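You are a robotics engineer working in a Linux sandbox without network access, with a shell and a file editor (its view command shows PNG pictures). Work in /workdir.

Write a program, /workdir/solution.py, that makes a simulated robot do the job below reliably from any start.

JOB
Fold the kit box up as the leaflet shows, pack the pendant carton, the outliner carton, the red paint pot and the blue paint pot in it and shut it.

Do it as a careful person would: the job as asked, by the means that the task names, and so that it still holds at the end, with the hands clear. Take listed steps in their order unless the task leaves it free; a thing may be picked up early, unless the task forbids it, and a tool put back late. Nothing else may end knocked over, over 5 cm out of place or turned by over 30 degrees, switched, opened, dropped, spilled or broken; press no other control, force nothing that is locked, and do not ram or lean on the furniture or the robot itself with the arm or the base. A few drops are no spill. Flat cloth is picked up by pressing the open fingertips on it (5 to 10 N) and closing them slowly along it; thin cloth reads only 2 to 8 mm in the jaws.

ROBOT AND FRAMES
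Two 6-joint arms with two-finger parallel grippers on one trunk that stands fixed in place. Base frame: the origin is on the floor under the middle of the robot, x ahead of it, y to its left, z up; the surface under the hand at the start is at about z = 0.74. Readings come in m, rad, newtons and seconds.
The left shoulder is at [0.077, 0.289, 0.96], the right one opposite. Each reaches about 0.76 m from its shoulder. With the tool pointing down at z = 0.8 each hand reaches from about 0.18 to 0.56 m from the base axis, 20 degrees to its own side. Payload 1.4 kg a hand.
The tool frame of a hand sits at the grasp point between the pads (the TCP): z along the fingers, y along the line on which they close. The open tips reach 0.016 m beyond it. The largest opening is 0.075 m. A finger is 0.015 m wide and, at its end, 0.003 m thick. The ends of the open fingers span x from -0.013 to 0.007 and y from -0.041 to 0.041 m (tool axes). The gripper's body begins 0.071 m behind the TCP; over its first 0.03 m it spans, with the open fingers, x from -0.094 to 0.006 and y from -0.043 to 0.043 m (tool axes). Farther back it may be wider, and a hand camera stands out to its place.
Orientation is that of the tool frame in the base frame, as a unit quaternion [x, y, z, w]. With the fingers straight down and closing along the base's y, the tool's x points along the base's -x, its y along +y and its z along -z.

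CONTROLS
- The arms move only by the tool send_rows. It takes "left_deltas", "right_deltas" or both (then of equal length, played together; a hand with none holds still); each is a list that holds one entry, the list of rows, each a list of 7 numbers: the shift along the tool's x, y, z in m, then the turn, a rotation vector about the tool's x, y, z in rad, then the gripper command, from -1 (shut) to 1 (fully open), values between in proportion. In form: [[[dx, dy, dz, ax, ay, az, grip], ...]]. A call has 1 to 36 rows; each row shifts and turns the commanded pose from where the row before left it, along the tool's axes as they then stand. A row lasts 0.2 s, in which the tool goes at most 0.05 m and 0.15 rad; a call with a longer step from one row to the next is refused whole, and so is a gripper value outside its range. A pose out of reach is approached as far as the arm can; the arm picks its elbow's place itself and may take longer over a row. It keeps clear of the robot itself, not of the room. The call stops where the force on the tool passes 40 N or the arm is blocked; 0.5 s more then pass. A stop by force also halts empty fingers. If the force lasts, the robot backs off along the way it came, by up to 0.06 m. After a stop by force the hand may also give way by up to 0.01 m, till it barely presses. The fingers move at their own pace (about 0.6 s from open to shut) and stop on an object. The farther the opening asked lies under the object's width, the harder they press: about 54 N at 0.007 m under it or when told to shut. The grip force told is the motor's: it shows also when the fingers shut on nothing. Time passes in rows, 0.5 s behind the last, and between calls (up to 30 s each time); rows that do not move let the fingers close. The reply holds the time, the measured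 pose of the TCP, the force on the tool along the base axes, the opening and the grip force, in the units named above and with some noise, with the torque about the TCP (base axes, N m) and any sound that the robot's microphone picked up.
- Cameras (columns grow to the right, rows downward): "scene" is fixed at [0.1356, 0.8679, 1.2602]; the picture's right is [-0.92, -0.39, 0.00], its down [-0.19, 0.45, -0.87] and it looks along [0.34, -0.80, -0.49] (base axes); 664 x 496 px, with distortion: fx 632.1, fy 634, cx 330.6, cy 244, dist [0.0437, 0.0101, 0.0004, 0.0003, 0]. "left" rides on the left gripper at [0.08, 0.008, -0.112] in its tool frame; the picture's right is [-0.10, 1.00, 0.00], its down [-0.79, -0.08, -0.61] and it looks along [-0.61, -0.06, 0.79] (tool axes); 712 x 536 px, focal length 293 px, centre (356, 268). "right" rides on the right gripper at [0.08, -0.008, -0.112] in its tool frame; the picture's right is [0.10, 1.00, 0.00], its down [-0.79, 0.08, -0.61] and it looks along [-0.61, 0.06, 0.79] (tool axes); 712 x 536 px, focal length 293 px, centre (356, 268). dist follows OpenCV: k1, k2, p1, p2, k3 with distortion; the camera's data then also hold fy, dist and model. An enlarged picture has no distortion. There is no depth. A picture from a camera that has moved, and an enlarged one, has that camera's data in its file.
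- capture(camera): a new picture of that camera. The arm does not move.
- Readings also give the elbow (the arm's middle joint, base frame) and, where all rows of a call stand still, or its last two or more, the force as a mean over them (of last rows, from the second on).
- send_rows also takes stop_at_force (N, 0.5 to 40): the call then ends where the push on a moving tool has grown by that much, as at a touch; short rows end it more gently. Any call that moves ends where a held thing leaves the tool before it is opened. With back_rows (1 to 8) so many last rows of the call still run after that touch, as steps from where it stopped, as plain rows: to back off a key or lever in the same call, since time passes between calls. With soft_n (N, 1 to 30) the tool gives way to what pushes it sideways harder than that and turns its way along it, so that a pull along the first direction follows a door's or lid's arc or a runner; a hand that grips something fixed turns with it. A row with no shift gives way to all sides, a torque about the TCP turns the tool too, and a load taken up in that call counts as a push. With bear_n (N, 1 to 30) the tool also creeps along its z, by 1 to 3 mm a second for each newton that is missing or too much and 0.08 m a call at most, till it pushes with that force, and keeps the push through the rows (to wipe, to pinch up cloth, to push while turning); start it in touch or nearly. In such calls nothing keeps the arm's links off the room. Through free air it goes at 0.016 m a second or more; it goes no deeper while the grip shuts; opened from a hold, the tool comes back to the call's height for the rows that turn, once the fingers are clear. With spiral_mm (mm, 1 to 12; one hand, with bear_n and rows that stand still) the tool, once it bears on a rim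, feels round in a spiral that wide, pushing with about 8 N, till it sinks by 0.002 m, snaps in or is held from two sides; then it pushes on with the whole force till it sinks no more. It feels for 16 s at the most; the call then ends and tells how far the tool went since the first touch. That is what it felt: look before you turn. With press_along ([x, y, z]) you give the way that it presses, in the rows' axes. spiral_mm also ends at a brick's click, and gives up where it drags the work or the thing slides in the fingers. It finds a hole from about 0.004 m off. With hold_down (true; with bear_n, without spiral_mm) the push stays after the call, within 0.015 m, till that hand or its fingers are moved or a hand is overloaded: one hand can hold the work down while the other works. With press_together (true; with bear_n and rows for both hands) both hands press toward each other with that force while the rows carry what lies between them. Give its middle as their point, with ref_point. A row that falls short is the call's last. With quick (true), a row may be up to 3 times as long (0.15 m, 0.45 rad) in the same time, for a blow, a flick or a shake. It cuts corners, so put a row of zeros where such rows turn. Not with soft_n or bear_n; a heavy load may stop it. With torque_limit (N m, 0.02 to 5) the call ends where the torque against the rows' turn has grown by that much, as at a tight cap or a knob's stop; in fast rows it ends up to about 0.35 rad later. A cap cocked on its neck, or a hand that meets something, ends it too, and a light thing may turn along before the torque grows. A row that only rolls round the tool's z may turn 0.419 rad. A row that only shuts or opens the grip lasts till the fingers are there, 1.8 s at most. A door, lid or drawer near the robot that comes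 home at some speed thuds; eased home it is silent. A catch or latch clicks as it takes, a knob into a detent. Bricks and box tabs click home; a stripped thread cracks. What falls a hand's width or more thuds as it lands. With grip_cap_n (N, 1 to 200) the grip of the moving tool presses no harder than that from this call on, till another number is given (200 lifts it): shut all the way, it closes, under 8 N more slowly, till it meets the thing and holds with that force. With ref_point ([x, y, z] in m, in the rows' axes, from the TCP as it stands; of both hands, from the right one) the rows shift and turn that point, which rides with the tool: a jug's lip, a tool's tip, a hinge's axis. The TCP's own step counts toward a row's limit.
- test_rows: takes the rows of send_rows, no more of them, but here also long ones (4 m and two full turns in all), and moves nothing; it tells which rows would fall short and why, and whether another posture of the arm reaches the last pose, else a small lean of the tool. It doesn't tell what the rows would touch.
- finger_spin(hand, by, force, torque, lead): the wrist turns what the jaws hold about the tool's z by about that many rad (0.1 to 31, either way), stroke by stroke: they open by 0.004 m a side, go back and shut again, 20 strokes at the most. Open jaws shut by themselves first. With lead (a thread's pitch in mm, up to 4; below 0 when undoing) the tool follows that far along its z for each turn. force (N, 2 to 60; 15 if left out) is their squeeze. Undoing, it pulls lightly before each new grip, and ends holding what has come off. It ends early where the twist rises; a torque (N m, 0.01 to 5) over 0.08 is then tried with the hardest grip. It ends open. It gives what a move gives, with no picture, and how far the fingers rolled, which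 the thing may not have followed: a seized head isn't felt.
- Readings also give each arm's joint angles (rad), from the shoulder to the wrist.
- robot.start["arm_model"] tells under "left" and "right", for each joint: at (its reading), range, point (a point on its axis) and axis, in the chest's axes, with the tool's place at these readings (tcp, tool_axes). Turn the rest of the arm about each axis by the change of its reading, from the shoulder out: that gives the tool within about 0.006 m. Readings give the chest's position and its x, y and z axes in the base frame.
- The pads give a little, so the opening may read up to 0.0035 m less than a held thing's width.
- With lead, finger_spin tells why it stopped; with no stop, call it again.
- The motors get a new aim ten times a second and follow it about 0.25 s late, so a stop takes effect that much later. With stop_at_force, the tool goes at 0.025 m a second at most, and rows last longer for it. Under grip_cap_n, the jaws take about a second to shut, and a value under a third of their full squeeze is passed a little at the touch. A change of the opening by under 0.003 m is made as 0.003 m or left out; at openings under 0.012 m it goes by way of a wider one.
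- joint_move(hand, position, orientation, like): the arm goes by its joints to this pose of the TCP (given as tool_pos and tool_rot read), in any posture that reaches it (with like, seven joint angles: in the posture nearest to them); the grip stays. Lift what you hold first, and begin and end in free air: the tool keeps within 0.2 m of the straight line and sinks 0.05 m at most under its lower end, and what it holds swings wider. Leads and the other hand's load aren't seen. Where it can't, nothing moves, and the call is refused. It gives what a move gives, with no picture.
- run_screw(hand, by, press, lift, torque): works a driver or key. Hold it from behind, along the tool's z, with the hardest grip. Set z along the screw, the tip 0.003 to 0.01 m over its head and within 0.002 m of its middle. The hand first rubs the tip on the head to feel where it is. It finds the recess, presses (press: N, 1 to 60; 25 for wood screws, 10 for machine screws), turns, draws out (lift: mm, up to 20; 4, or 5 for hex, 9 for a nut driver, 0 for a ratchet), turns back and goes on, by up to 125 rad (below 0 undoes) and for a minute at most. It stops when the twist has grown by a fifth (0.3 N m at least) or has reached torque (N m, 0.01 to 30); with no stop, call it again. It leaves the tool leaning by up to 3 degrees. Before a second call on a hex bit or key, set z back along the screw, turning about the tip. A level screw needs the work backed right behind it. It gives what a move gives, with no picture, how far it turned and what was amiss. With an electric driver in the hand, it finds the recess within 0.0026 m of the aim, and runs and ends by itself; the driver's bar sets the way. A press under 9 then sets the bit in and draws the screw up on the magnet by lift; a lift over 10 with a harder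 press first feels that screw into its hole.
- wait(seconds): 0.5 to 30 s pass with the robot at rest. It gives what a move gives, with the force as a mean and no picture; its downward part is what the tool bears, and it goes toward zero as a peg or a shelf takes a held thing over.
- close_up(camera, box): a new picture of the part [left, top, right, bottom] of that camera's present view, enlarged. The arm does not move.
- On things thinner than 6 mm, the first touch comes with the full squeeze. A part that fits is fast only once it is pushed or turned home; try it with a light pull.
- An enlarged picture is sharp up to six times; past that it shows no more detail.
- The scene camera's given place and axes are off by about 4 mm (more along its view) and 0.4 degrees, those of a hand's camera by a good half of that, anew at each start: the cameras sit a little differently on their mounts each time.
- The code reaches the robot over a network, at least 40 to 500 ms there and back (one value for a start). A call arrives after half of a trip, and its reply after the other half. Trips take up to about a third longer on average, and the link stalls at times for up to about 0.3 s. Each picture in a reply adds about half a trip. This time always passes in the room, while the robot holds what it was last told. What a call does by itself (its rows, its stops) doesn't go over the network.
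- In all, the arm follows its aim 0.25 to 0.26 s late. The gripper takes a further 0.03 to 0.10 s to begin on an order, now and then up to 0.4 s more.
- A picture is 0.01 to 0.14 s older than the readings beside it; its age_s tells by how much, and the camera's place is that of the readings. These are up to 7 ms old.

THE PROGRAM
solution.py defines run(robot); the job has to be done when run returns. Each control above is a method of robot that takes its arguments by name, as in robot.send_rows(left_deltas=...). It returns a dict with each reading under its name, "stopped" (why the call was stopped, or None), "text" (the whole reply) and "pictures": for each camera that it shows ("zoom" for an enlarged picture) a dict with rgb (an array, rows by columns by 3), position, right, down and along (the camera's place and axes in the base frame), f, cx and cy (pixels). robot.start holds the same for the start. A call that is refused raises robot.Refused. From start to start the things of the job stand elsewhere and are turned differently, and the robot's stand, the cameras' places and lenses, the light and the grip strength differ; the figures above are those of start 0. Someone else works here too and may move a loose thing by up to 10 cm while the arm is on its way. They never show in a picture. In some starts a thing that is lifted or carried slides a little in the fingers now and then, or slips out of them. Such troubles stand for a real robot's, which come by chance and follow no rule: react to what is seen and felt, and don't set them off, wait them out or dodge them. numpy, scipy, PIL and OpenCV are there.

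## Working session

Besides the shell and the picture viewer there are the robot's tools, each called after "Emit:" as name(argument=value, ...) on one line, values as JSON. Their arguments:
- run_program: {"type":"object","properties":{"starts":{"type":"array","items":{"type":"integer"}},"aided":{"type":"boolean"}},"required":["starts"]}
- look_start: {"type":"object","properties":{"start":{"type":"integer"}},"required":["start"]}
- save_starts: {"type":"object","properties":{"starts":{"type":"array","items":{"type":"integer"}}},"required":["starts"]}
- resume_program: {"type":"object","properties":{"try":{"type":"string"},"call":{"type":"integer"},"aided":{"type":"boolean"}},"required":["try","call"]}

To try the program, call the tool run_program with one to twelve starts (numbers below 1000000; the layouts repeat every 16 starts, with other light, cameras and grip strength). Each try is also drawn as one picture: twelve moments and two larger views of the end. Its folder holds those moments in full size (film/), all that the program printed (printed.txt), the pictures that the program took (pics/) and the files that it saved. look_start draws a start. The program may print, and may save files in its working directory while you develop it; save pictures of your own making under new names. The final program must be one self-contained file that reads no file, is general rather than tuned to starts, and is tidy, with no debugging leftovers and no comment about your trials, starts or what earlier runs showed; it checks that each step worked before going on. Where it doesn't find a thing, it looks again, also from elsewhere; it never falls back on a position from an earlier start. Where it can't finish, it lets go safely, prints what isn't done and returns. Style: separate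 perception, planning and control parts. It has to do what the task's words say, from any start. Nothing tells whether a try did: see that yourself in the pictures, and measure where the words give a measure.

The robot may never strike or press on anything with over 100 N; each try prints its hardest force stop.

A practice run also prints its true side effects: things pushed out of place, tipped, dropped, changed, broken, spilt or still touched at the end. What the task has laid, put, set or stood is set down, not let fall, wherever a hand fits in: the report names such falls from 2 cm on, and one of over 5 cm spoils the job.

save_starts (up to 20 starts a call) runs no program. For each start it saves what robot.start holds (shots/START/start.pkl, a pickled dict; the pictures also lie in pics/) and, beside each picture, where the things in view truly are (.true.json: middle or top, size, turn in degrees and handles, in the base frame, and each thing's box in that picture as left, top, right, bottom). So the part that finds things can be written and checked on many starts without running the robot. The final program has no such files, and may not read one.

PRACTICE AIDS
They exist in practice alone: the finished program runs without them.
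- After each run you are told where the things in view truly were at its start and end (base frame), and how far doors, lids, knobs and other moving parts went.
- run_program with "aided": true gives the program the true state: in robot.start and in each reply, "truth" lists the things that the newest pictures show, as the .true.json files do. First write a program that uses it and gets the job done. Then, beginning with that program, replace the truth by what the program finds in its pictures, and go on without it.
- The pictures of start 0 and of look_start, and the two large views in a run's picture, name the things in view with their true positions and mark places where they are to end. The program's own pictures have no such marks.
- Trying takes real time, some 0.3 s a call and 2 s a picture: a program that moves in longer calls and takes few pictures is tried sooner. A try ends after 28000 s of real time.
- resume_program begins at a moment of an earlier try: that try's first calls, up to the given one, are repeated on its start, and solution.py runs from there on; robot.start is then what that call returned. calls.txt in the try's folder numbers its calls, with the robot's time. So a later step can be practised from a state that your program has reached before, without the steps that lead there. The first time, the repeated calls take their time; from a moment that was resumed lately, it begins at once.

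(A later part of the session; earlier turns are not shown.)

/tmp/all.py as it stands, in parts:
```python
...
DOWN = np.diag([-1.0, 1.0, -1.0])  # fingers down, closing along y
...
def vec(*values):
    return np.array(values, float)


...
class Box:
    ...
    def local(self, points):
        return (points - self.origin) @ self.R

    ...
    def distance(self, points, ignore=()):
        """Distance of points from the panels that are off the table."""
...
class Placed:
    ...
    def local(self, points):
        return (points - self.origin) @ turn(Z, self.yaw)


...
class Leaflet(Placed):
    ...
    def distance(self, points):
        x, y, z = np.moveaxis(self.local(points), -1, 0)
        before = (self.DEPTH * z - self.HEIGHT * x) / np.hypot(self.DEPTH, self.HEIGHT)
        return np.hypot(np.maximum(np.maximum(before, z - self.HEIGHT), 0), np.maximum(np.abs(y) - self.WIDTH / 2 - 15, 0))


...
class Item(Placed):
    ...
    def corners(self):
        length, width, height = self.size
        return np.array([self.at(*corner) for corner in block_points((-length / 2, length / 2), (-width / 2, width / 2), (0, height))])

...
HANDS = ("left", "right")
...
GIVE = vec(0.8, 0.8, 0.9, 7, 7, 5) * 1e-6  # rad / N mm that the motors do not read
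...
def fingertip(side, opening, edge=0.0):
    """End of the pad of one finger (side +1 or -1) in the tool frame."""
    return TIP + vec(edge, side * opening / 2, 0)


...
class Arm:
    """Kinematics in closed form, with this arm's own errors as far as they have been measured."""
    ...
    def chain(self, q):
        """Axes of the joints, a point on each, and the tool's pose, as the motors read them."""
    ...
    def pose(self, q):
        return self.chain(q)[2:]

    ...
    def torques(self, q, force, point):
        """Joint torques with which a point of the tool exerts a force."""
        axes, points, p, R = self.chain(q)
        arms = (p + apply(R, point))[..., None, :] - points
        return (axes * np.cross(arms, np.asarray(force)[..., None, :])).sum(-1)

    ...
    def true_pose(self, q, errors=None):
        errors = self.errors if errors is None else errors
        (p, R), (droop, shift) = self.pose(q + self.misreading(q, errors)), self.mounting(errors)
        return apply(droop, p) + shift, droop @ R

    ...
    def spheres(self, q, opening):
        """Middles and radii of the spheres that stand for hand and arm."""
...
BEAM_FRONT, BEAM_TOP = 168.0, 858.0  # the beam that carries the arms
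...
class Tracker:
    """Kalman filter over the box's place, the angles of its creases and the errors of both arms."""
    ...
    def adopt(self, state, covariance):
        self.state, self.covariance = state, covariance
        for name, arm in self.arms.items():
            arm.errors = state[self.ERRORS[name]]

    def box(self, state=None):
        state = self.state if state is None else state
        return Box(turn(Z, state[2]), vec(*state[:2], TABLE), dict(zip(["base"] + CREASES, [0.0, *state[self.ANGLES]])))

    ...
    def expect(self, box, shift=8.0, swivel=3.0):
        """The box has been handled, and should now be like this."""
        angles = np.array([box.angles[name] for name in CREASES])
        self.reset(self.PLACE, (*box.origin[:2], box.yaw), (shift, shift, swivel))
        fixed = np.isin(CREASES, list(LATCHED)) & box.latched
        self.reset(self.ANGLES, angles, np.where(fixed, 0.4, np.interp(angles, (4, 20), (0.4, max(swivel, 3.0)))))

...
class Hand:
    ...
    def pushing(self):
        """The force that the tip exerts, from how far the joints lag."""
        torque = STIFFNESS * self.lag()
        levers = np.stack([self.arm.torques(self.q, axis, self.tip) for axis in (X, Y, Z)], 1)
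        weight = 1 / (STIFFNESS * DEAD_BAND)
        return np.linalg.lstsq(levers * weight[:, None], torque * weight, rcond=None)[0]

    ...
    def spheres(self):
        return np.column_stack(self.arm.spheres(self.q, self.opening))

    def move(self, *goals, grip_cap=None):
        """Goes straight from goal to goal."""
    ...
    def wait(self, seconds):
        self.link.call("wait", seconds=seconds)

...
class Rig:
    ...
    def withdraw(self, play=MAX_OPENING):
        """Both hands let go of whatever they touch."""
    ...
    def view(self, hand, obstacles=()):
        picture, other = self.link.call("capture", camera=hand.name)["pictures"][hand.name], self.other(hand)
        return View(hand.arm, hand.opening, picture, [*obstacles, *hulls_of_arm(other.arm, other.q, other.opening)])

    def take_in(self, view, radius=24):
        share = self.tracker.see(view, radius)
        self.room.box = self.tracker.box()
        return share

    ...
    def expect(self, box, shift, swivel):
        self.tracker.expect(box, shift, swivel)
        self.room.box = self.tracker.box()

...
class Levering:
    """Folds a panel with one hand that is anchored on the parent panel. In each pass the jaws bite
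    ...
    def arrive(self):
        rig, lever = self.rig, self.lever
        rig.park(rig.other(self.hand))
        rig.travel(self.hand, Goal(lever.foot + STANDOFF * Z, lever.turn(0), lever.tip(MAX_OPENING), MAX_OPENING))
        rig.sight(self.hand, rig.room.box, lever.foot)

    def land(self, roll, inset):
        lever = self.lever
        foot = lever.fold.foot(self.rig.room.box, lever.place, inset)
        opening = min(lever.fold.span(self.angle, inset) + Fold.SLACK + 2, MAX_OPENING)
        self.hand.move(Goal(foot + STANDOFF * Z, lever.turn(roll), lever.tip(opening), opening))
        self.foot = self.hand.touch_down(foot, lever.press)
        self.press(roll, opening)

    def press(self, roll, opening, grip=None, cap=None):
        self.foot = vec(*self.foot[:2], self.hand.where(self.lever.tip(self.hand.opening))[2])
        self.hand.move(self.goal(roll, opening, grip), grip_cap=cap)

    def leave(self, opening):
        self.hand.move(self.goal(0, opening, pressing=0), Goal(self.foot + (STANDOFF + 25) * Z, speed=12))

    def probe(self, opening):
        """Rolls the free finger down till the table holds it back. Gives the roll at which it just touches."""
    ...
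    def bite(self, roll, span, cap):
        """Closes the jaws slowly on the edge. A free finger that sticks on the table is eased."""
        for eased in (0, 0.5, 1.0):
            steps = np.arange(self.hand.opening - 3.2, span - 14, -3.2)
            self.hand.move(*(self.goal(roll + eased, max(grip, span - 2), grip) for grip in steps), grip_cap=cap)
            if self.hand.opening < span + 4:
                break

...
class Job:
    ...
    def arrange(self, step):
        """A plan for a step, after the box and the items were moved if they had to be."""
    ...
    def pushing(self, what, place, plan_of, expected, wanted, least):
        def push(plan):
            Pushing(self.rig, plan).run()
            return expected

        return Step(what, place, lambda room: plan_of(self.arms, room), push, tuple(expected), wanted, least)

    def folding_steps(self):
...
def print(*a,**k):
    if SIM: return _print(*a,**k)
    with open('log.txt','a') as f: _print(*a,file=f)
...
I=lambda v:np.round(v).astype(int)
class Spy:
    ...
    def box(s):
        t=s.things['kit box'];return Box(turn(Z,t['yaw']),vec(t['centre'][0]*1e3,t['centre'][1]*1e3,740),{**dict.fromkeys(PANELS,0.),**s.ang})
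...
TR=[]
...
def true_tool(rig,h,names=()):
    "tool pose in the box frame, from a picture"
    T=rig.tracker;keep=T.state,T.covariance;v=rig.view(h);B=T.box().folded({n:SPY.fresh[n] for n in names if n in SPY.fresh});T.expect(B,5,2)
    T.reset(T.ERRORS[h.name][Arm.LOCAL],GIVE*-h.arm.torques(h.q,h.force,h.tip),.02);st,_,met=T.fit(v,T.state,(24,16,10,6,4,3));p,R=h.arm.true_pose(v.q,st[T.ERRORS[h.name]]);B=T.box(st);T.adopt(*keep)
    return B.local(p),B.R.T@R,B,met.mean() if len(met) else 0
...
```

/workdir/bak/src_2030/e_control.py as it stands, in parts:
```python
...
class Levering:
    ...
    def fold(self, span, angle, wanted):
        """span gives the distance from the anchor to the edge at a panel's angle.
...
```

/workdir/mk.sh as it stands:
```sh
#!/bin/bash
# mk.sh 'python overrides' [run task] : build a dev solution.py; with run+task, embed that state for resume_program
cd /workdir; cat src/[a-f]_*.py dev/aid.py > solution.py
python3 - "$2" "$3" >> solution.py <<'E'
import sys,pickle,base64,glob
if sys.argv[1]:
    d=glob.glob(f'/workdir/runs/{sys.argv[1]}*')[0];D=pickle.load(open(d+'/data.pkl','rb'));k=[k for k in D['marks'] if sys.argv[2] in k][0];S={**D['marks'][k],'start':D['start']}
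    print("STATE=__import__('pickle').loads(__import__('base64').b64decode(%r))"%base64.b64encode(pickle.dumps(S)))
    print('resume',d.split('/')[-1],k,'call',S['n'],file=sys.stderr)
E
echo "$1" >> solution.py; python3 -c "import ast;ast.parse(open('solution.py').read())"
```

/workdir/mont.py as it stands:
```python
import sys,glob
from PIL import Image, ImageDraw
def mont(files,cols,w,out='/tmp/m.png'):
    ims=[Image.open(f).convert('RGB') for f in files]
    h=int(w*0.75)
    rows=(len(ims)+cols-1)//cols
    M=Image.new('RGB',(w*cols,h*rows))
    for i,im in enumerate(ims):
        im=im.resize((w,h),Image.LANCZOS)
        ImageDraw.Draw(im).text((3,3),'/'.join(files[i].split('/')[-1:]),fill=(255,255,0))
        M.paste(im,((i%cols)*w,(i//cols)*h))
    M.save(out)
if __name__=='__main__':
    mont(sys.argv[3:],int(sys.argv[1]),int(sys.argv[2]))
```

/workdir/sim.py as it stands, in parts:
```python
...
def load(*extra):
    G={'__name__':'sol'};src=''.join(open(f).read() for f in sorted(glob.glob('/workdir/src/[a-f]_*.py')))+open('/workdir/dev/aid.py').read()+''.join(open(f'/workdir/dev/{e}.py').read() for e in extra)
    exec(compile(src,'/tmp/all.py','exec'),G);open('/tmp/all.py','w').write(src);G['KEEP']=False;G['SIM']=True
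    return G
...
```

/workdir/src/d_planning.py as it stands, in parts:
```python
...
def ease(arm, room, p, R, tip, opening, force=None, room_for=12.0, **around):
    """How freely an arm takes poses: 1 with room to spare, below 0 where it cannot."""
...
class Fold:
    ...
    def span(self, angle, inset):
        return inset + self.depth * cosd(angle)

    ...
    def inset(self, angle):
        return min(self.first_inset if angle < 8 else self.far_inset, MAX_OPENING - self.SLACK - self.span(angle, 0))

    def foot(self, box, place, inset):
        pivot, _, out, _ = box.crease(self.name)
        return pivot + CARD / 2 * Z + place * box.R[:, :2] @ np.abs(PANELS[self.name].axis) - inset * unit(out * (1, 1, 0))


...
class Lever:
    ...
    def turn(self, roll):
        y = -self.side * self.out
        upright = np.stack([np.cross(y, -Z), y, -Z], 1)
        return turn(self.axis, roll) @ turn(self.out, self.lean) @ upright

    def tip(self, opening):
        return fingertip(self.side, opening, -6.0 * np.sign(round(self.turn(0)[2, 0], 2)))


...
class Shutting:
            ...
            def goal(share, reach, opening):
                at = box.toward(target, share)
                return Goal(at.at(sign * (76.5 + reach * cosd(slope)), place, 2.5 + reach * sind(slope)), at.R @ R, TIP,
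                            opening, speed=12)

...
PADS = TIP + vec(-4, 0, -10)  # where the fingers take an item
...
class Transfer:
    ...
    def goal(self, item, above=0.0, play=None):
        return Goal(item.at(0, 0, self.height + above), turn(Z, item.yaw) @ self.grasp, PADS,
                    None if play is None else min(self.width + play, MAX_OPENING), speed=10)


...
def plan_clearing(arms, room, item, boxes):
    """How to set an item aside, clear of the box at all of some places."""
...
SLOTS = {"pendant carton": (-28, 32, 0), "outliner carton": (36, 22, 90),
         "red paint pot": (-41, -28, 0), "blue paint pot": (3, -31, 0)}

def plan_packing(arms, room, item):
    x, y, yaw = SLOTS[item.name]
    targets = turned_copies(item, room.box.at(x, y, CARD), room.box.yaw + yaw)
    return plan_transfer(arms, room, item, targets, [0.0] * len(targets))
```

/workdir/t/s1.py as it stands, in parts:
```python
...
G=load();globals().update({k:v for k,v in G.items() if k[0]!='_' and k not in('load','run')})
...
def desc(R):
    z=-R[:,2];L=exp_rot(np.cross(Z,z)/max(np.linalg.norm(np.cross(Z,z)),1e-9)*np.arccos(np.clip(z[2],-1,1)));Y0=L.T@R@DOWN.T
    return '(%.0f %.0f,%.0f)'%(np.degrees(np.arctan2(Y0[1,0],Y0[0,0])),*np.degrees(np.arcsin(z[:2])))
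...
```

View /tmp/m.png

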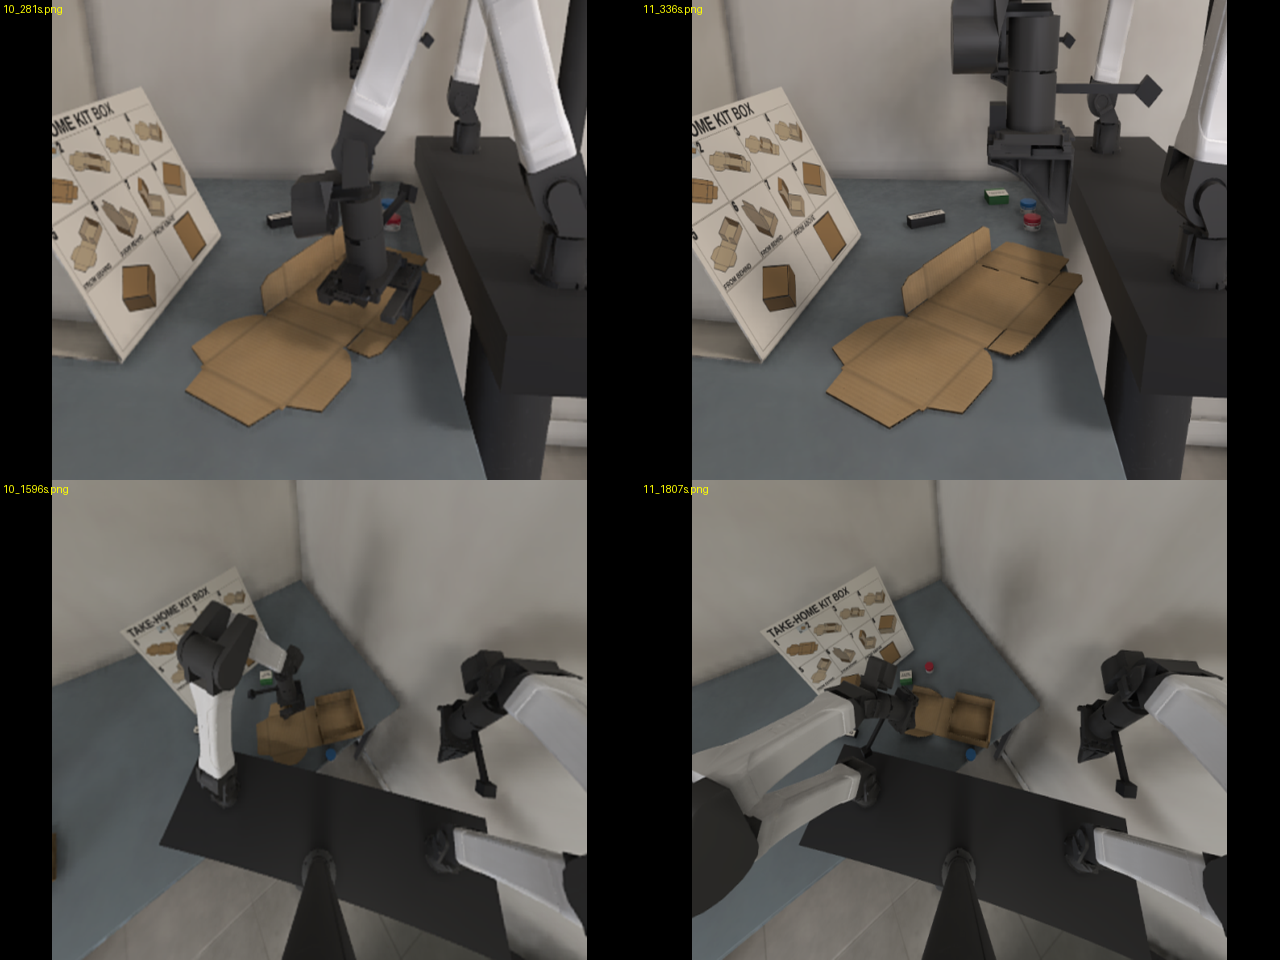

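```bash
cd /workdir/t; cat > b2.py <<'E'
from s1 import *
for r in('055_start14','055_start10'):
    D=pickle.load(open(f'/workdir/runs/{r}/data.pkl','rb'));a=Arm('left',D['start']) if 0 else A['left']
    for s in D['shots'][-3:]:
        q=s['q']['left'];p,R=a.pose(q);m,rad=a.spheres(q,s['ws']['left']);g=np.maximum(m[:,0]-BEAM_FRONT,m[:,2]-BEAM_TOP)-rad;i=g.argmin()
        print(r,s['n'],q.round(2),p.round(),desc(R),'w',round(s['ws']['left']),'gap %.0f'%g[i],i,len(g),m[i].round(),'elbow',a.chain(q)[1][2].round(),'wrist',a.chain(q)[1][3].round(),'cam',(p+R@vec(86,0,-114)).round())
print(A['left'].limits)
E
python3 b2.py
```

```text
055_start14 116 [-0.2 -0.1  2.1  1.2  1.5 -0.1] [254. 331. 946.] (5 -1,2) w 0 gap 80 0 75 [249. 332. 932.] elbow [  46.  297. 1222.] wrist [ 292.  341. 1187.] cam [ 165.  328. 1058.]
055_start14 119 [0.1 0.2 2.4 0.6 1.3 1.2] [286. 205. 809.] (65 4,13) w 75 gap 66 68 75 [259. 155. 940.] elbow [ 146.  294. 1216.] wrist [ 321.  281. 1034.] cam [259. 155. 940.]
055_start14 141 [0.1 0.2 2.3 0.7 1.3 1.2] [280. 208. 832.] (65 5,13) w 74 gap 63 38 75 [243. 245. 882.] elbow [ 126.  296. 1220.] wrist [ 317.  284. 1056.] cam [255. 158. 963.]
055_start10 765 [ 0.2 -0.6  2.7  0.5  1.3 -0.2] [252. 224. 884.] (-30 -24,22) w 32 gap 49 68 75 [141. 300. 932.] elbow [ -55.  322. 1185.] wrist [ 181.  277. 1110.] cam [141. 300. 932.]
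055_start10 769 [ 0.2 -0.6  2.7  0.5  1.3 -0.2] [251. 224. 883.] (-29 -24,22) w 0 gap 48 68 75 [140. 300. 931.] elbow [ -56.  322. 1185.] wrist [ 181.  277. 1110.] cam [140. 300. 931.]
055_start10 773 [ 0.2 -0.6  2.7  0.5  1.3 -0.2] [251. 224. 883.] (-29 -24,22) w 0 gap 48 68 75 [140. 300. 931.] elbow [ -56.  322. 1185.] wrist [ 181.  277. 1110.] cam [140. 300. 931.]
[[-2.6 -1.5  0.5 -1.5  0.  -2.1]
 [ 3.   2.1  3.1  1.5  3.1  2.1]]
```

```bash
cd /workdir/t; cat >> s1.py <<'E'
def marked(run,task):
    "arms and room at a mark of a real run"
    D=pickle.load(open(f'/workdir/runs/{run}/data.pkl','rb'));S=[v for k,v in D['marks'].items() if task in k][0]
    def un(o):
        if isinstance(o,tuple) and len(o)==3 and isinstance(o[0],str) and o[0]=='@': return G[o[1]](**{k:un(v) for k,v in o[2].items()})
        return {k:un(v) for k,v in o.items()} if isinstance(o,dict) else o
    arms={h:Arm(h,D['start']) for h in HANDS};T=Tracker(arms);T.adopt(*S['tracker'])
    return arms,un(pickle.loads(S['room'])),D
E
cat > b3.py <<'E'
from s1 import *
A,R,D=marked('055_start11','red paint');it=R.items['red paint pot'];print(R.table,R.leaflet,it.origin,R.table.local(it.origin),R.leaflet.distance(it.origin),[(n,i.origin.round()) for n,i in R.items.items()])
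R0=replace(R,floor=730)
for h in HANDS:
  for lean in(-42,-34,-24,24,34,38,42,46):
    out=[]
    for yaw in range(-180,180,15):
        Rr=turn(Z,yaw)@DOWN@turn(Y,-lean);corners=np.array([fingertip(s,39,e)-PADS for s in(1,-1) for e in(6,-7)]);ht=4-(Rr[2]@corners.T).min()
        sc=ease(A[h],R0,np.array([it.origin+(ht+a)*Z for a in(0,75)]),np.array([Rr,Rr]),PADS,55,working=False,room_for=9.,ignore=[it.name])
        if sc.min()>-3: out.append('%d:%.1f/%.1f'%(yaw,*sc))
    print(h,lean,*out)
print(plan_packing(A,R,it).score,plan_clearing(A,R,it,[R.box]).score)
A,R,D=marked('055_start15','wing-');print(R.table,R.leaflet)
E
python3 b3.py; cd ..; python3 mont.py 2 640 runs/055_start11/film/11*.png runs/055_start8/film/11*.png
```

```text
Table(origin=array([ 560., -380.,  740.]), yaw=np.int64(44)) Leaflet(origin=array([505., 325., 740.]), yaw=np.int64(36)) [659. -42. 740.] [306.  174.4   0. ] 179.06847005474282 [('red paint pot', array([659., -42., 740.])), ('blue paint pot', array([ 531., -181.,  740.])), ('pendant carton', array([344.,  49., 743.])), ('outliner carton', array([410.,  41., 743.]))]
left -42
left -34
left -24
left 24
left 34
left 38
left 42
left 46
right -42 -120:-1.8/-1.8 165:-2.4/-2.4
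right -34
right -24
right 24
right 34
right 38
right 42
right 46 15:1.0/0.6 30:1.0/0.6
-inf -inf
Table(origin=array([ 290., -530.,  740.]), yaw=np.int64(0)) Leaflet(origin=array([685., 150., 740.]), yaw=np.int64(-18))
```

View /tmp/m.png

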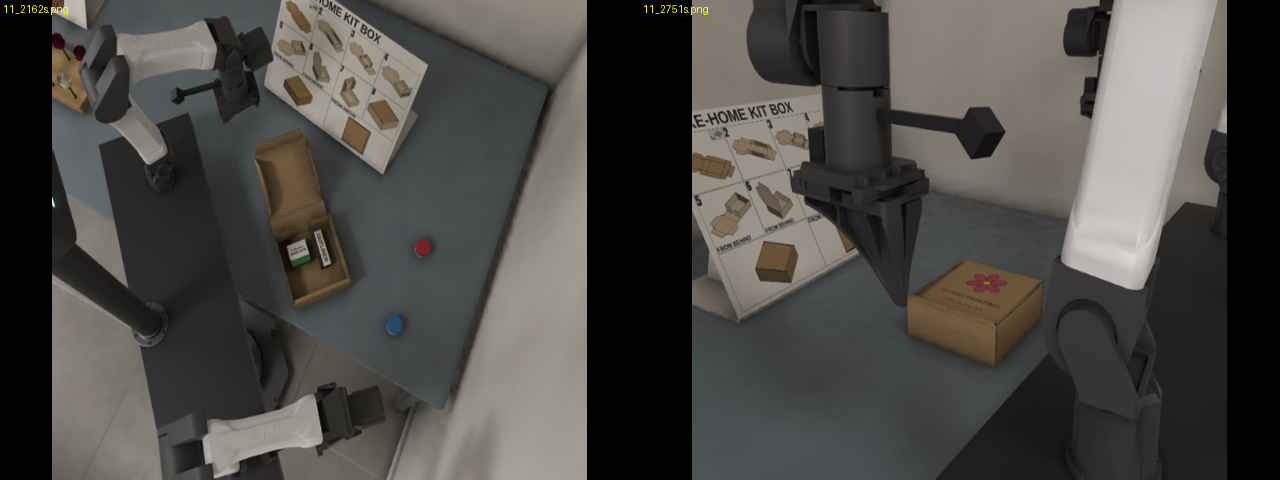

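```bash
cd /workdir; for s in 1 3 4 6 9 10 11 15; do echo "#$s $(head -1 runs/055_start$s/log.txt | tr -s ' ')"; grep -E "^  carry|    seen|Trying again: the (red|blue|out|pend)" runs/055_start$s/log.txt | sed 's/array//g;s/np.int64//g;s/[(),]//g;s/ \+/ /g;s/\[ /[/g;s/ true//;s/ seen/ ;/;s/ w[0-9.]*//' | awk '/carry/{printf "\n%s",$0;next}{printf "%s",$0}' | cut -c1-190; echo; done | grep -v '^$'
```

```text
#1 table [ 240 -525] 0 pen[ 311 -240] out[ 488 -318] red[ 314 -369] blu[ 596 -255]
 carry pend right 0.58 [311 -240] 28 -17-18 -> [349 51 743] 76 2-25 ; [-1 -3] 0 [1 -1 0] 0 ; None [-2 1 -3] 1 ; [-1 1] 0 [-1 1 0] 0
 carry outl right 0.94 [488 -318] -30 -106 -> [408 28 743] 78 -3-12 ; [-1 -1] -4 [1 4 0] 0 ; [3 -2] 0 [0 -2 0] 1 ; [1 1] 0 [-4 1 0] 0
 carry red right 0.56 [314 -369] -60 -0-0 -> [322 -4 743] -12 -0-0 ; [1 -2] 0 [1 -1 0] 0Trying again: the red paint pot is not in the jaws
 carry red right 0.55 [326 -438] 0 -0-0 -> [322 -4 743] -12 -0-0 ; [-3 1] 0 [-3 3 0] 0 ; None [1 1 -2] 1 ; [4 0] 12 [2 2 0] 0
 carry blue right 0.61 [596 -255] 0 -24-0 -> [364 -15 743] -12 -235 ; [3 3] 0 [2 2 0] 0 ; None [1 0 2] 1 ; None [11 6 8] 40Trying again: the blue paint pot is nothere it should be
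#3 table [ 290 -525] 0 pen[ 467 -228] out[ 503 -132] red[ 488 -306] blu[ 641 -234]
 carry outl right 0.97 [503 -132] 10 -0-0 -> [370 -300 740] 10 -0-0 ; [1 3] 4 [0 -5 0] 0 ; [0 5] 0 [-1 -2 -1] 0 ; [0 -1] 0 [0 -9 0] 0
 carry pend right 0.58 [467 -228] 38 -13-21 -> [352 46 743] 74 1-25 ; [-1 1] 6 [-2 -1 0] 0 ; None [-5 -2 -2] 1 ; [-2 1] -2 [-5 -1 0] 0
 carry outl right 0.94 [370 -301] 10 -12-2 -> [410 21 743] 75 -3-12 ; [2 -6] 0 [0 -8 0] 0 ; [-6 -3] 0 [-2 -4 -2] 1 ; [1 4] 0 [1 -1 0] 0
 carry outl right 0.65 [411 26] 76 -11-10 -> [410 22 743] 77 -11-10 ; [-1 -1] 0 [0 -5 0] 0 ; [-6 -5] 0 [-2 -4 -5] 0 ; [4 5] 0 [7 2 0] 0
 carry outl left 0.31 [414 27] -104 -82 -> [410 22 743] -104 -82 ; [1 -3] 0 [3 -3 0] 0 ; [-4 1] 0 [-2 1 1] 5 ; [3 -1] 0 [5 -1 0] 0
 carry red right 0.58 [488 -306] 60 -6-10 -> [324 -9 743] -14 -123 ; [2 -1] 0 [0 -3 0] 0 ; None [-3 -1 0] 2 ; [2 0] -286 [-4 1 0] 0
 carry blue right 0.38 [641 -234] 0 -24-0 -> [365 -20 743] -44 -1717 ; [4 1] 0 [-1 0 0] 0 ; None [-4 1 1] 1 ; [2 1] -316 [-2 2 0] 0
#4 table [ 190 -425] 0 pen[488 0] out[ 416 -105] red[ 299 -138] blu[ 539 -153]
 carry pend right 0.91 [488 0] 40 -18-15 -> [390 -300 740] 40 -18-15 ; [3 5] 2 [2 3 0] 0 ; None [0 1 4] 0 ; [1 -1] 0 [2 0 0] 0
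 carry outl right 0.97 [416 -105] -80 -0-0 -> [270 -280 740] -80 -0-0 ; None [-39 -50 0] 0Trying again: the outliner carton is nothere it should be
 carry outl right 0.97 [374 -153] -80 -0-0 -> [270 -280 740] -80 -0-0 ; [0 0] 0 [3 -2 0] 0 ; [-5 -2] -2 [-2 -2 2] 0 ; [-1 1] 2 [2 0 0] 0
 carry red right 0.97 [299 -138] 60 -0-0 -> [350 -240 740] 60 -0-0 ; [1 1] 0 [2 -1 0] 0 ; None [-1 0 0] 0 ; [-2 0] 0 [-2 -1 0] 0
 carry pend right 0.58 [391 -301] -52 -2113 -> [344 45 743] 88 7-24 ; [1 0] 0 [1 1 0] 0 ; [-6 -4] -2 [-2 -1 -3] 0 ; [5 5] 2 [3 3 0] 0
 carry outl right 0.87 [269 -279] -78 -212 -> [407 36 743] 90 -0-12 ; [1 -2] 0 [3 -1 0] 0 ; [3 -4] 0 [-1 -4 -2] 0 ; [1 2] 0 [-5 1 0] 0
 carry outl left 0.49 [408 38] -90 -80 -> [407 36 743] -90 -8-0 ; [1 -3] 0 [-6 -1 0] 0 ; [3 1] 0 [-1 1 1] 8 ; [5 -2] 0 [0 -3 0] 0
 carry red right 0.97 [348 -240] 90 -0-0 -> [331 -15 743] -0 -0-0 ; [1 1] 0 [0 -1 0] 0 ; None [-3 -1 -2] 0 ; [1 0] -270 [-2 1 0] 0
 carry blue right 0.92 [539 -153] 60 -6-10 -> [373 -17 743] -0 -120 ; [9 3] 0 [4 0 0] 0 ; None [-1 -1 1] 1 ; [1 -1] -300 [-2 -2 0] 0
#6 table [ 240 -520] 0 pen[ 593 -243] out[ 392 -195] red[ 245 -327] blu[ 491 -183]
 carry pend right 0.65 [593 -243] -41 -142 -> [351 49 743] -13 -13-5 ; [1 0] -2 [-1 0 0] 0 ; [6 4] 0 [0 5 4] 0 ; [-3 -4] 0 [-5 0 0] 0
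 carry outl right 0.87 [392 -195] 40 -9-8 -> [411 26 743] 78 -3-12 ; [0 -5] 0 [-3 0 0] 0 ; [4 -6] 0 [-1 -1 -5] 1 ; [2 4] 0 [-5 5 0] 0
 carry outl right 0.51 [412 30] 79 -10-10 -> [410 26 743] 79 -10-10 ; [-3 0] 0 [-7 1 0] 0 ; [4 -2] 0 [-1 2 -1] 2 ; [1 0] 0 [-3 3 0] 0
 carry red right 0.31 [245 -327] 89 8-12 -> [325 -8 743] 77 5-13 ; [-6 -6] 0 [-4 -4 0] 0 ; None [-1 3 -1] 1 ; [0 2] 12 [-1 3 0] 0
 carry blue left 0.35 [491 -183] -27 -3225 -> [367 -19 743] -9 -3914 ; [4 -6] 0 [0 -1 0] 0 ; None [-3 2 1] 2 ; [4 -1] -18 [1 0 0] 0
#9 table [ 235 -475] 0 pen[ 515 -123] out[ 458 -249] red[ 482 -339] blu[ 305 -222]
 carry pend right 0.58 [515 -123] -22 -251 -> [350 52 743] 77 3-25 ; [-1 -5] 2 [-2 -1 0] 0 ; [-2 3] 0 [-1 0 2] 0 ; [4 -2] 0 [2 -1 0] 0
 carry outl right 0.93 [458 -249] -60 -610 -> [410 31 743] 79 -2-12 ; [0 -5] 0 [2 1 0] 0 ; [4 -3] 0 [1 0 1] 1 ; [2 0] 0 [-4 3 0] 0
 carry red right 0.39 [482 -339] -60 -0-0 -> [325 -4 743] -11 -0-0 ; [-1 -3] 0 [0 -1 0] 0 ; None [1 2 4] 0 ; [1 -2] -49 [0 2 0] 0
 carry blue left 0.54 [305 -222] -58 -1033 -> [367 -15 743] -8 -3213 ; [-5 -9] 0 [-4 -2 0] 0 ; None [-1 1 3] 0 ; [3 -3] -49 [1 -1 0] 0
#10 table [ 495 -245] 44 pen[500 18] out[374 -9] red[557 270] blu[251 18]
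 carry pend left 0.88 [500 18] -70 -822 -> [490 360 740] -70 -822 ; [0 -1] 6 [1 -1 0] 0 ; None [-1 -2 -9] 1 ; [1 2] 0 [0 -1 0] 0
 carry outl left 0.89 [374 -9] 0 -0-0 -> [230 520 740] 90 -0-0 ; [-1 -2] -2 [1 -4 0] 0 ; [-3 0] 0 [-1 -2 -3] 0 ; [1 1] 0 [1 -1 0] 0
#11 table [ 560 -380] 44 pen[581 -72] out[332 24] red[659 -42] blu[ 470 -165]
 carry outl right 0.96 [332 24] -50 -89 -> [510 -260 740] -50 -89 ; [2 3] 2 [5 2 0] 0 ; None [-1 -5 2] 0 ; [-1 -2] 0 [0 -3 0] 0
 carry blue right 0.97 [470 -165] 120 -0-0 -> [530 -180 740] 120 -0-0 ; [4 0] 0 [1 -2 0] 0 ; None [-6 0 4] 0 ; [1 -1] 0 [-5 -2 0] 0
 carry pend right 0.09 [581 -72] -2 -24-7 -> [345 49 743] 89 8-24 ; None [2 -3 0] 0Trying again: the pendant carton is nothere it should be
 carry pend right 0.32 [587 -75] 93 -6-42 -> [430 -160 740] 93 -6-42 ; [5 5] -2 [-4 0 0] 0 ; None [-1 0 3] 3 ; [4 -5] -2 [0 -1 0] 0
 carry pend right 0.69 [434 -165] -92 012 -> [345 49 743] 1 -12-0 ; [-1 3] 2 [-4 4 0] 0 ; [0 1] 0 [-2 3 1] 1 ; [1 -1] -2 [0 2 0] 0
 carry outl right 0.96 [509 -262] -50 -89 -> [408 41 743] 91 0-12 ; [1 -4] 0 [1 -1 0] 0 ; [5 -3] 0 [-1 2 -6] 1 ; [3 6] 0 [-5 7 0] 0
 carry outl right 0.35 [410 47] 92 -8-12 -> [407 41 743] 92 -8-12 ; [-3 1] 0 [-8 1 0] 0 ; [4 0] 2 [-1 2 0] 1 ; [2 1] 0 [-5 3 0] 0
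#15 table [ 290 -530] 0 pen[ 374 -183] out[ 362 -318] red[ 662 -180] blu[ 581 -291]
 carry pend right 0.97 [374 -183] -20 -0-0 -> [470 -280 740] -20 -0-0 ; [-2 -2] -4 [-6 1 0] 0 ; [-1 5] 0 [-4 3 0] 0 ; [-1 -4] 0 [-3 -3 0] 0
```

```bash
cd /workdir; cat > dev/x2.py <<'E'
KEEP=False
def meas(lv,tag):
    h=lv.hand;l=lv.lever;n=l.fold.name;p,R,B,m=true_tool(lv.rig,h,[n]);w=h.opening;out=lv.rig.room.box.R.T@l.out
    a,b=p+R@l.tip(w),p+R@(l.tip(w)*(1,-1,1));f=lv.rig.room.box.local(l.fold.foot(lv.rig.room.box,l.place,0));Rr=h.arm.true_pose(h.q-GIVE*h.arm.torques(h.q,h.force,h.tip))[1]
    print(f'    {tag:6s} roll read {np.degrees(np.arcsin(-l.side*Rr[2,1])):.1f} true {np.degrees(np.arcsin(-l.side*R[2,1])):.1f} lean {np.degrees(np.arcsin(R[2,0])):.1f} w{w:.1f} f{h.squeeze:.0f} anchor {(a-f)@out:.1f} z{a[2]:.1f} free {(b-f)@out:.1f} z{b[2]:.1f} F',I(np.array(h.link.readings[h.name+'_contact_force'])),I(h.pushing()),'%.0f'%SPY.fresh.get(n,-99))
def trial(rig,plan,extra=0,cap=12,look=False,**k):
    lv=Levering(rig,replace(plan,**k));h=lv.hand;fold=plan.fold
    try:
        lv.arrive();inset=fold.inset(0);lv.land(lv.CLEAR,inset);wide=h.opening
        if look: meas(lv,'land')
        r=lv.probe(wide)
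        if look: meas(lv,'probe')
        lv.bite(r+extra,fold.span(0,inset),cap);meas(lv,'bite')
        lv.press(7,h.opening-3,h.opening-17,cap);h.wait(1.5);meas(lv,'roll')
        h.move(lv.goal(5,h.opening+6),lv.goal(2,wide));TR.insert(0,f'   extra {extra} cap {cap} {k}');lv.leave(wide)
    except Trouble as e: print('trouble',str(e)[:100]);rig.withdraw()
    rig.expect(rig.room.box,4,1.5);rig.take_in(rig.view(h))
def experiment(job):
    step=[s for s in job.folding_steps() if s.what=='lifting the wing+'][0];plan=job.arrange(step);rig=job.rig
    for k in (dict(look=True),dict(extra=-1.2),dict(extra=-2.4),dict(press=29),dict(cap=8.5),dict(lean=4),dict(lean=4,extra=-1.5),dict(lean=0),dict(lean=0,extra=-1.5),dict(extra=-1.2,press=29)):
        trial(rig,plan,**k)
_t=Job.tasks
Job.tasks=lambda job:[(w,partial(experiment,job) if w=='lifting the wing+' else a) for w,a in _t(job)]
UNTIL='folding the wing+'
E
./mk.sh "$(cat dev/x2.py)" 055_start2 "lifting the wing+"
```

```text
resume 055_start2 lifting the wing+ call 548
```

```bash
cd /workdir; ls; wc -l src/*.py dev/*.py; cat mk.sh; cat dev/x2.py
```

```text
bak
dev
dry.py
lg.sh
mk.sh
mont.py
ortho.py
pics
runs
shots
sim.py
solution.py
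src
start0
t
v.sh
    93 src/a_geometry.py
   364 src/b_models.py
   523 src/c_perception.py
   703 src/d_planning.py
   669 src/e_control.py
   231 src/f_job.py
   143 dev/aid.py
     2 dev/ana.py
    13 dev/e1.py
     8 dev/e10.py
    23 dev/e11.py
    13 dev/e12.py
     6 dev/e13.py
    17 dev/e14.py
    38 dev/e15.py
    38 dev/e16.py
    21 dev/e17.py
    12 dev/e18.py
    20 dev/e19.py
    15 dev/e2.py
    18 dev/e20.py
    55 dev/e21.py
     6 dev/e22.py
    19 dev/e23.py
    16 dev/e24.py
    23 dev/e3.py
    14 dev/e4.py
    20 dev/e5.py
    20 dev/e6.py
    34 dev/e7.py
    14 dev/e8.py
    14 dev/e9.py
    32 dev/kin.py
    82 dev/lib0.py
   150 dev/lib1.py
    93 dev/model.py
    23 dev/x1.py
    24 dev/x2.py
  3609 total
#!/bin/bash
# mk.sh 'python overrides' [run task] : build a dev solution.py; with run+task, embed that state for resume_program
cd /workdir; cat src/[a-f]_*.py dev/aid.py > solution.py
python3 - "$2" "$3" >> solution.py <<'E'
import sys,pickle,base64,glob
if sys.argv[1]:
    d=glob.glob(f'/workdir/runs/{sys.argv[1]}*')[0];D=pickle.load(open(d+'/data.pkl','rb'));k=[k for k in D['marks'] if sys.argv[2] in k][0];S={**D['marks'][k],'start':D['start']}
    print("STATE=__import__('pickle').loads(__import__('base64').b64decode(%r))"%base64.b64encode(pickle.dumps(S)))
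    print('resume',d.split('/')[-1],k,'call',S['n'],file=sys.stderr)
E
echo "$1" >> solution.py; python3 -c "import ast;ast.parse(open('solution.py').read())"
KEEP=False
def meas(lv,tag):
    h=lv.hand;l=lv.lever;n=l.fold.name;p,R,B,m=true_tool(lv.rig,h,[n]);w=h.opening;out=lv.rig.room.box.R.T@l.out
    a,b=p+R@l.tip(w),p+R@(l.tip(w)*(1,-1,1));f=lv.rig.room.box.local(l.fold.foot(lv.rig.room.box,l.place,0));Rr=h.arm.true_pose(h.q-GIVE*h.arm.torques(h.q,h.force,h.tip))[1]
    print(f'    {tag:6s} roll read {np.degrees(np.arcsin(-l.side*Rr[2,1])):.1f} true {np.degrees(np.arcsin(-l.side*R[2,1])):.1f} lean {np.degrees(np.arcsin(R[2,0])):.1f} w{w:.1f} f{h.squeeze:.0f} anchor {(a-f)@out:.1f} z{a[2]:.1f} free {(b-f)@out:.1f} z{b[2]:.1f} F',I(np.array(h.link.readings[h.name+'_contact_force'])),I(h.pushing()),'%.0f'%SPY.fresh.get(n,-99))
def trial(rig,plan,extra=0,cap=12,look=False,**k):
    lv=Levering(rig,replace(plan,**k));h=lv.hand;fold=plan.fold
    try:
        lv.arrive();inset=fold.inset(0);lv.land(lv.CLEAR,inset);wide=h.opening
        if look: meas(lv,'land')
        r=lv.probe(wide)
        if look: meas(lv,'probe')
        lv.bite(r+extra,fold.span(0,inset),cap);meas(lv,'bite')
        lv.press(7,h.opening-3,h.opening-17,cap);h.wait(1.5);meas(lv,'roll')
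        h.move(lv.goal(5,h.opening+6),lv.goal(2,wide));TR.insert(0,f'   extra {extra} cap {cap} {k}');lv.leave(wide)
    except Trouble as e: print('trouble',str(e)[:100]);rig.withdraw()
    rig.expect(rig.room.box,4,1.5);rig.take_in(rig.view(h))
def experiment(job):
    step=[s for s in job.folding_steps() if s.what=='lifting the wing+'][0];plan=job.arrange(step);rig=job.rig
    for k in (dict(look=True),dict(extra=-1.2),dict(extra=-2.4),dict(press=29),dict(cap=8.5),dict(lean=4),dict(lean=4,extra=-1.5),dict(lean=0),dict(lean=0,extra=-1.5),dict(extra=-1.2,press=29)):
        trial(rig,plan,**k)
_t=Job.tasks
Job.tasks=lambda job:[(w,partial(experiment,job) if w=='lifting the wing+' else a) for w,a in _t(job)]
UNTIL='folding the wing+'
```

Emit:
resume_program(try="055_start2", call=548, aided=true)

```text
start 2: the program ran to its end; ended at 1721 s after 254 calls; force stops 0; side effects: none; picture: runs/056_start2/film.png
truly, at the start (base frame, m): kit box middle [0.353, 0.021, 0.741], turned 6.0 degrees; pendant carton middle [0.511, -0.253, 0.75], turned -118.0 degrees; kit box inside top [0.353, 0.023, 0.743], turned 6.0 degrees; outliner carton middle [0.425, -0.324, 0.75], turned 69.0 degrees; red paint pot middle [0.3, -0.248, 0.752], turned 129.0 degrees; blue paint pot middle [0.24, -0.404, 0.752], turned -111.0 degrees; kit box left side middle [0.25, 0.01, 0.741], turned to -0.0 degrees (shut 90.0, open 0.0); kit box left front ear middle [0.263, -0.097, 0.741], turned to -0.0 degrees (shut 90.0, open 0.0); kit box front wall middle [0.365, -0.086, 0.741], turned to -0.0 degrees (shut 90.0, open 0.0); kit box left back ear middle [0.239, 0.117, 0.741], turned to 0.0 degrees (shut 90.0, open 0.0); kit box back wall middle [0.341,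 0.129, 0.741], turned to -0.0 degrees (shut 90.0, open 0.0); kit box wall top middle [0.368, -0.116, 0.741], turned to -0.0 degrees (shut 90.0, open 0.0); kit box inner wall middle [0.372, -0.145, 0.741], turned to -0.0 degrees (shut 90.0, open 0.0); kit box right side middle [0.455, 0.033, 0.741], turned to -0.0 degrees (shut 90.0, open 0.0); kit box right front ear middle [0.467, -0.074, 0.741], turned to -0.0 degrees (shut 90.0, open 0.0); kit box right back ear middle [0.443, 0.14, 0.741], turned to 0.0 degrees (shut 90.0, open 0.0)
truly, at the end (base frame, m): kit box middle [0.373, 0.013, 0.742], turned 11.0 degrees; pendant carton middle [0.511, -0.253, 0.75], turned -118.0 degrees; kit box inside top [0.373, 0.014, 0.743], turned 11.0 degrees; outliner carton middle [0.425, -0.324, 0.75], turned 69.0 degrees; red paint pot middle [0.3, -0.248, 0.752], turned 129.0 degrees; blue paint pot middle [0.24, -0.404, 0.752], turned -111.0 degrees; kit box lid flap middle [0.315, 0.317, 0.742], turned to 0.4 degrees (shut 90.0, open 0.0); kit box left lid wing middle [0.242, 0.206, 0.742], turned to 1.1 degrees (shut 90.0, open 0.0); kit box lid middle [0.334, 0.22, 0.741], turned to 0.1 degrees (shut 90.0, open 0.0); kit box right lid wing middle [0.424, 0.241, 0.742], turned to 1.9 degrees (shut 90.0, open 0.0); kit box back wall middle [0.353, 0.119, 0.742], turned to -0.1 degrees (shut 90.0, open 0.0); kit box left back ear middle [0.311, 0.08, 0.769], turned to 90.3 degrees (shut 90.0, open 0.0); kit box left front ear middle [0.34, -0.073, 0.769], turned to 89.6 degrees (shut 90.0, open 0.0); kit box right back ear middle [0.405, 0.099, 0.769], turned to 89.0 degrees (shut 90.0, open 0.0); kit box wall top middle [0.387, -0.065, 0.795], turned to 78.6 degrees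 (shut 90.0, open 0.0); kit box front wall middle [0.388, -0.068, 0.768], turned to 89.6 degrees (shut 90.0, open 0.0)
truly, parts that move: kit box left side turns from 90 (shut) to 0 (open) degrees: -0 at the start, -0 to 137.9 on the way, 88.6 at the end; kit box left front ear turns from 90 (shut) to 0 (open) degrees: -0 at the start, -6.6 to 158.8 on the way, 89.6 at the end; kit box front wall turns from 90 (shut) to 0 (open) degrees: -0 at the start, -0.3 to 92.3 on the way, 89.6 at the end; kit box left back ear turns from 90 (shut) to 0 (open) degrees: 0 at the start, -6.6 to 152.3 on the way, 90.3 at the end; kit box back wall turns from 90 (shut) to 0 (open) degrees: -0 at the start, -1.2 to 2.2 on the way, -0.1 at the end; kit box wall top turns from 90 (shut) to 0 (open) degrees: -0 at the start, -0.1 to 80.6 on the way, 78.6 at the end; kit box inner wall turns from 90 (shut) to 0 (open) degrees: -0 at the start, -0 to 124 on the way, 100.4 at the end; kit box right side turns from 90 (shut) to 0 (open) degrees: -0 at the start, -0 to 138 on the way, 88.6 at the end
```

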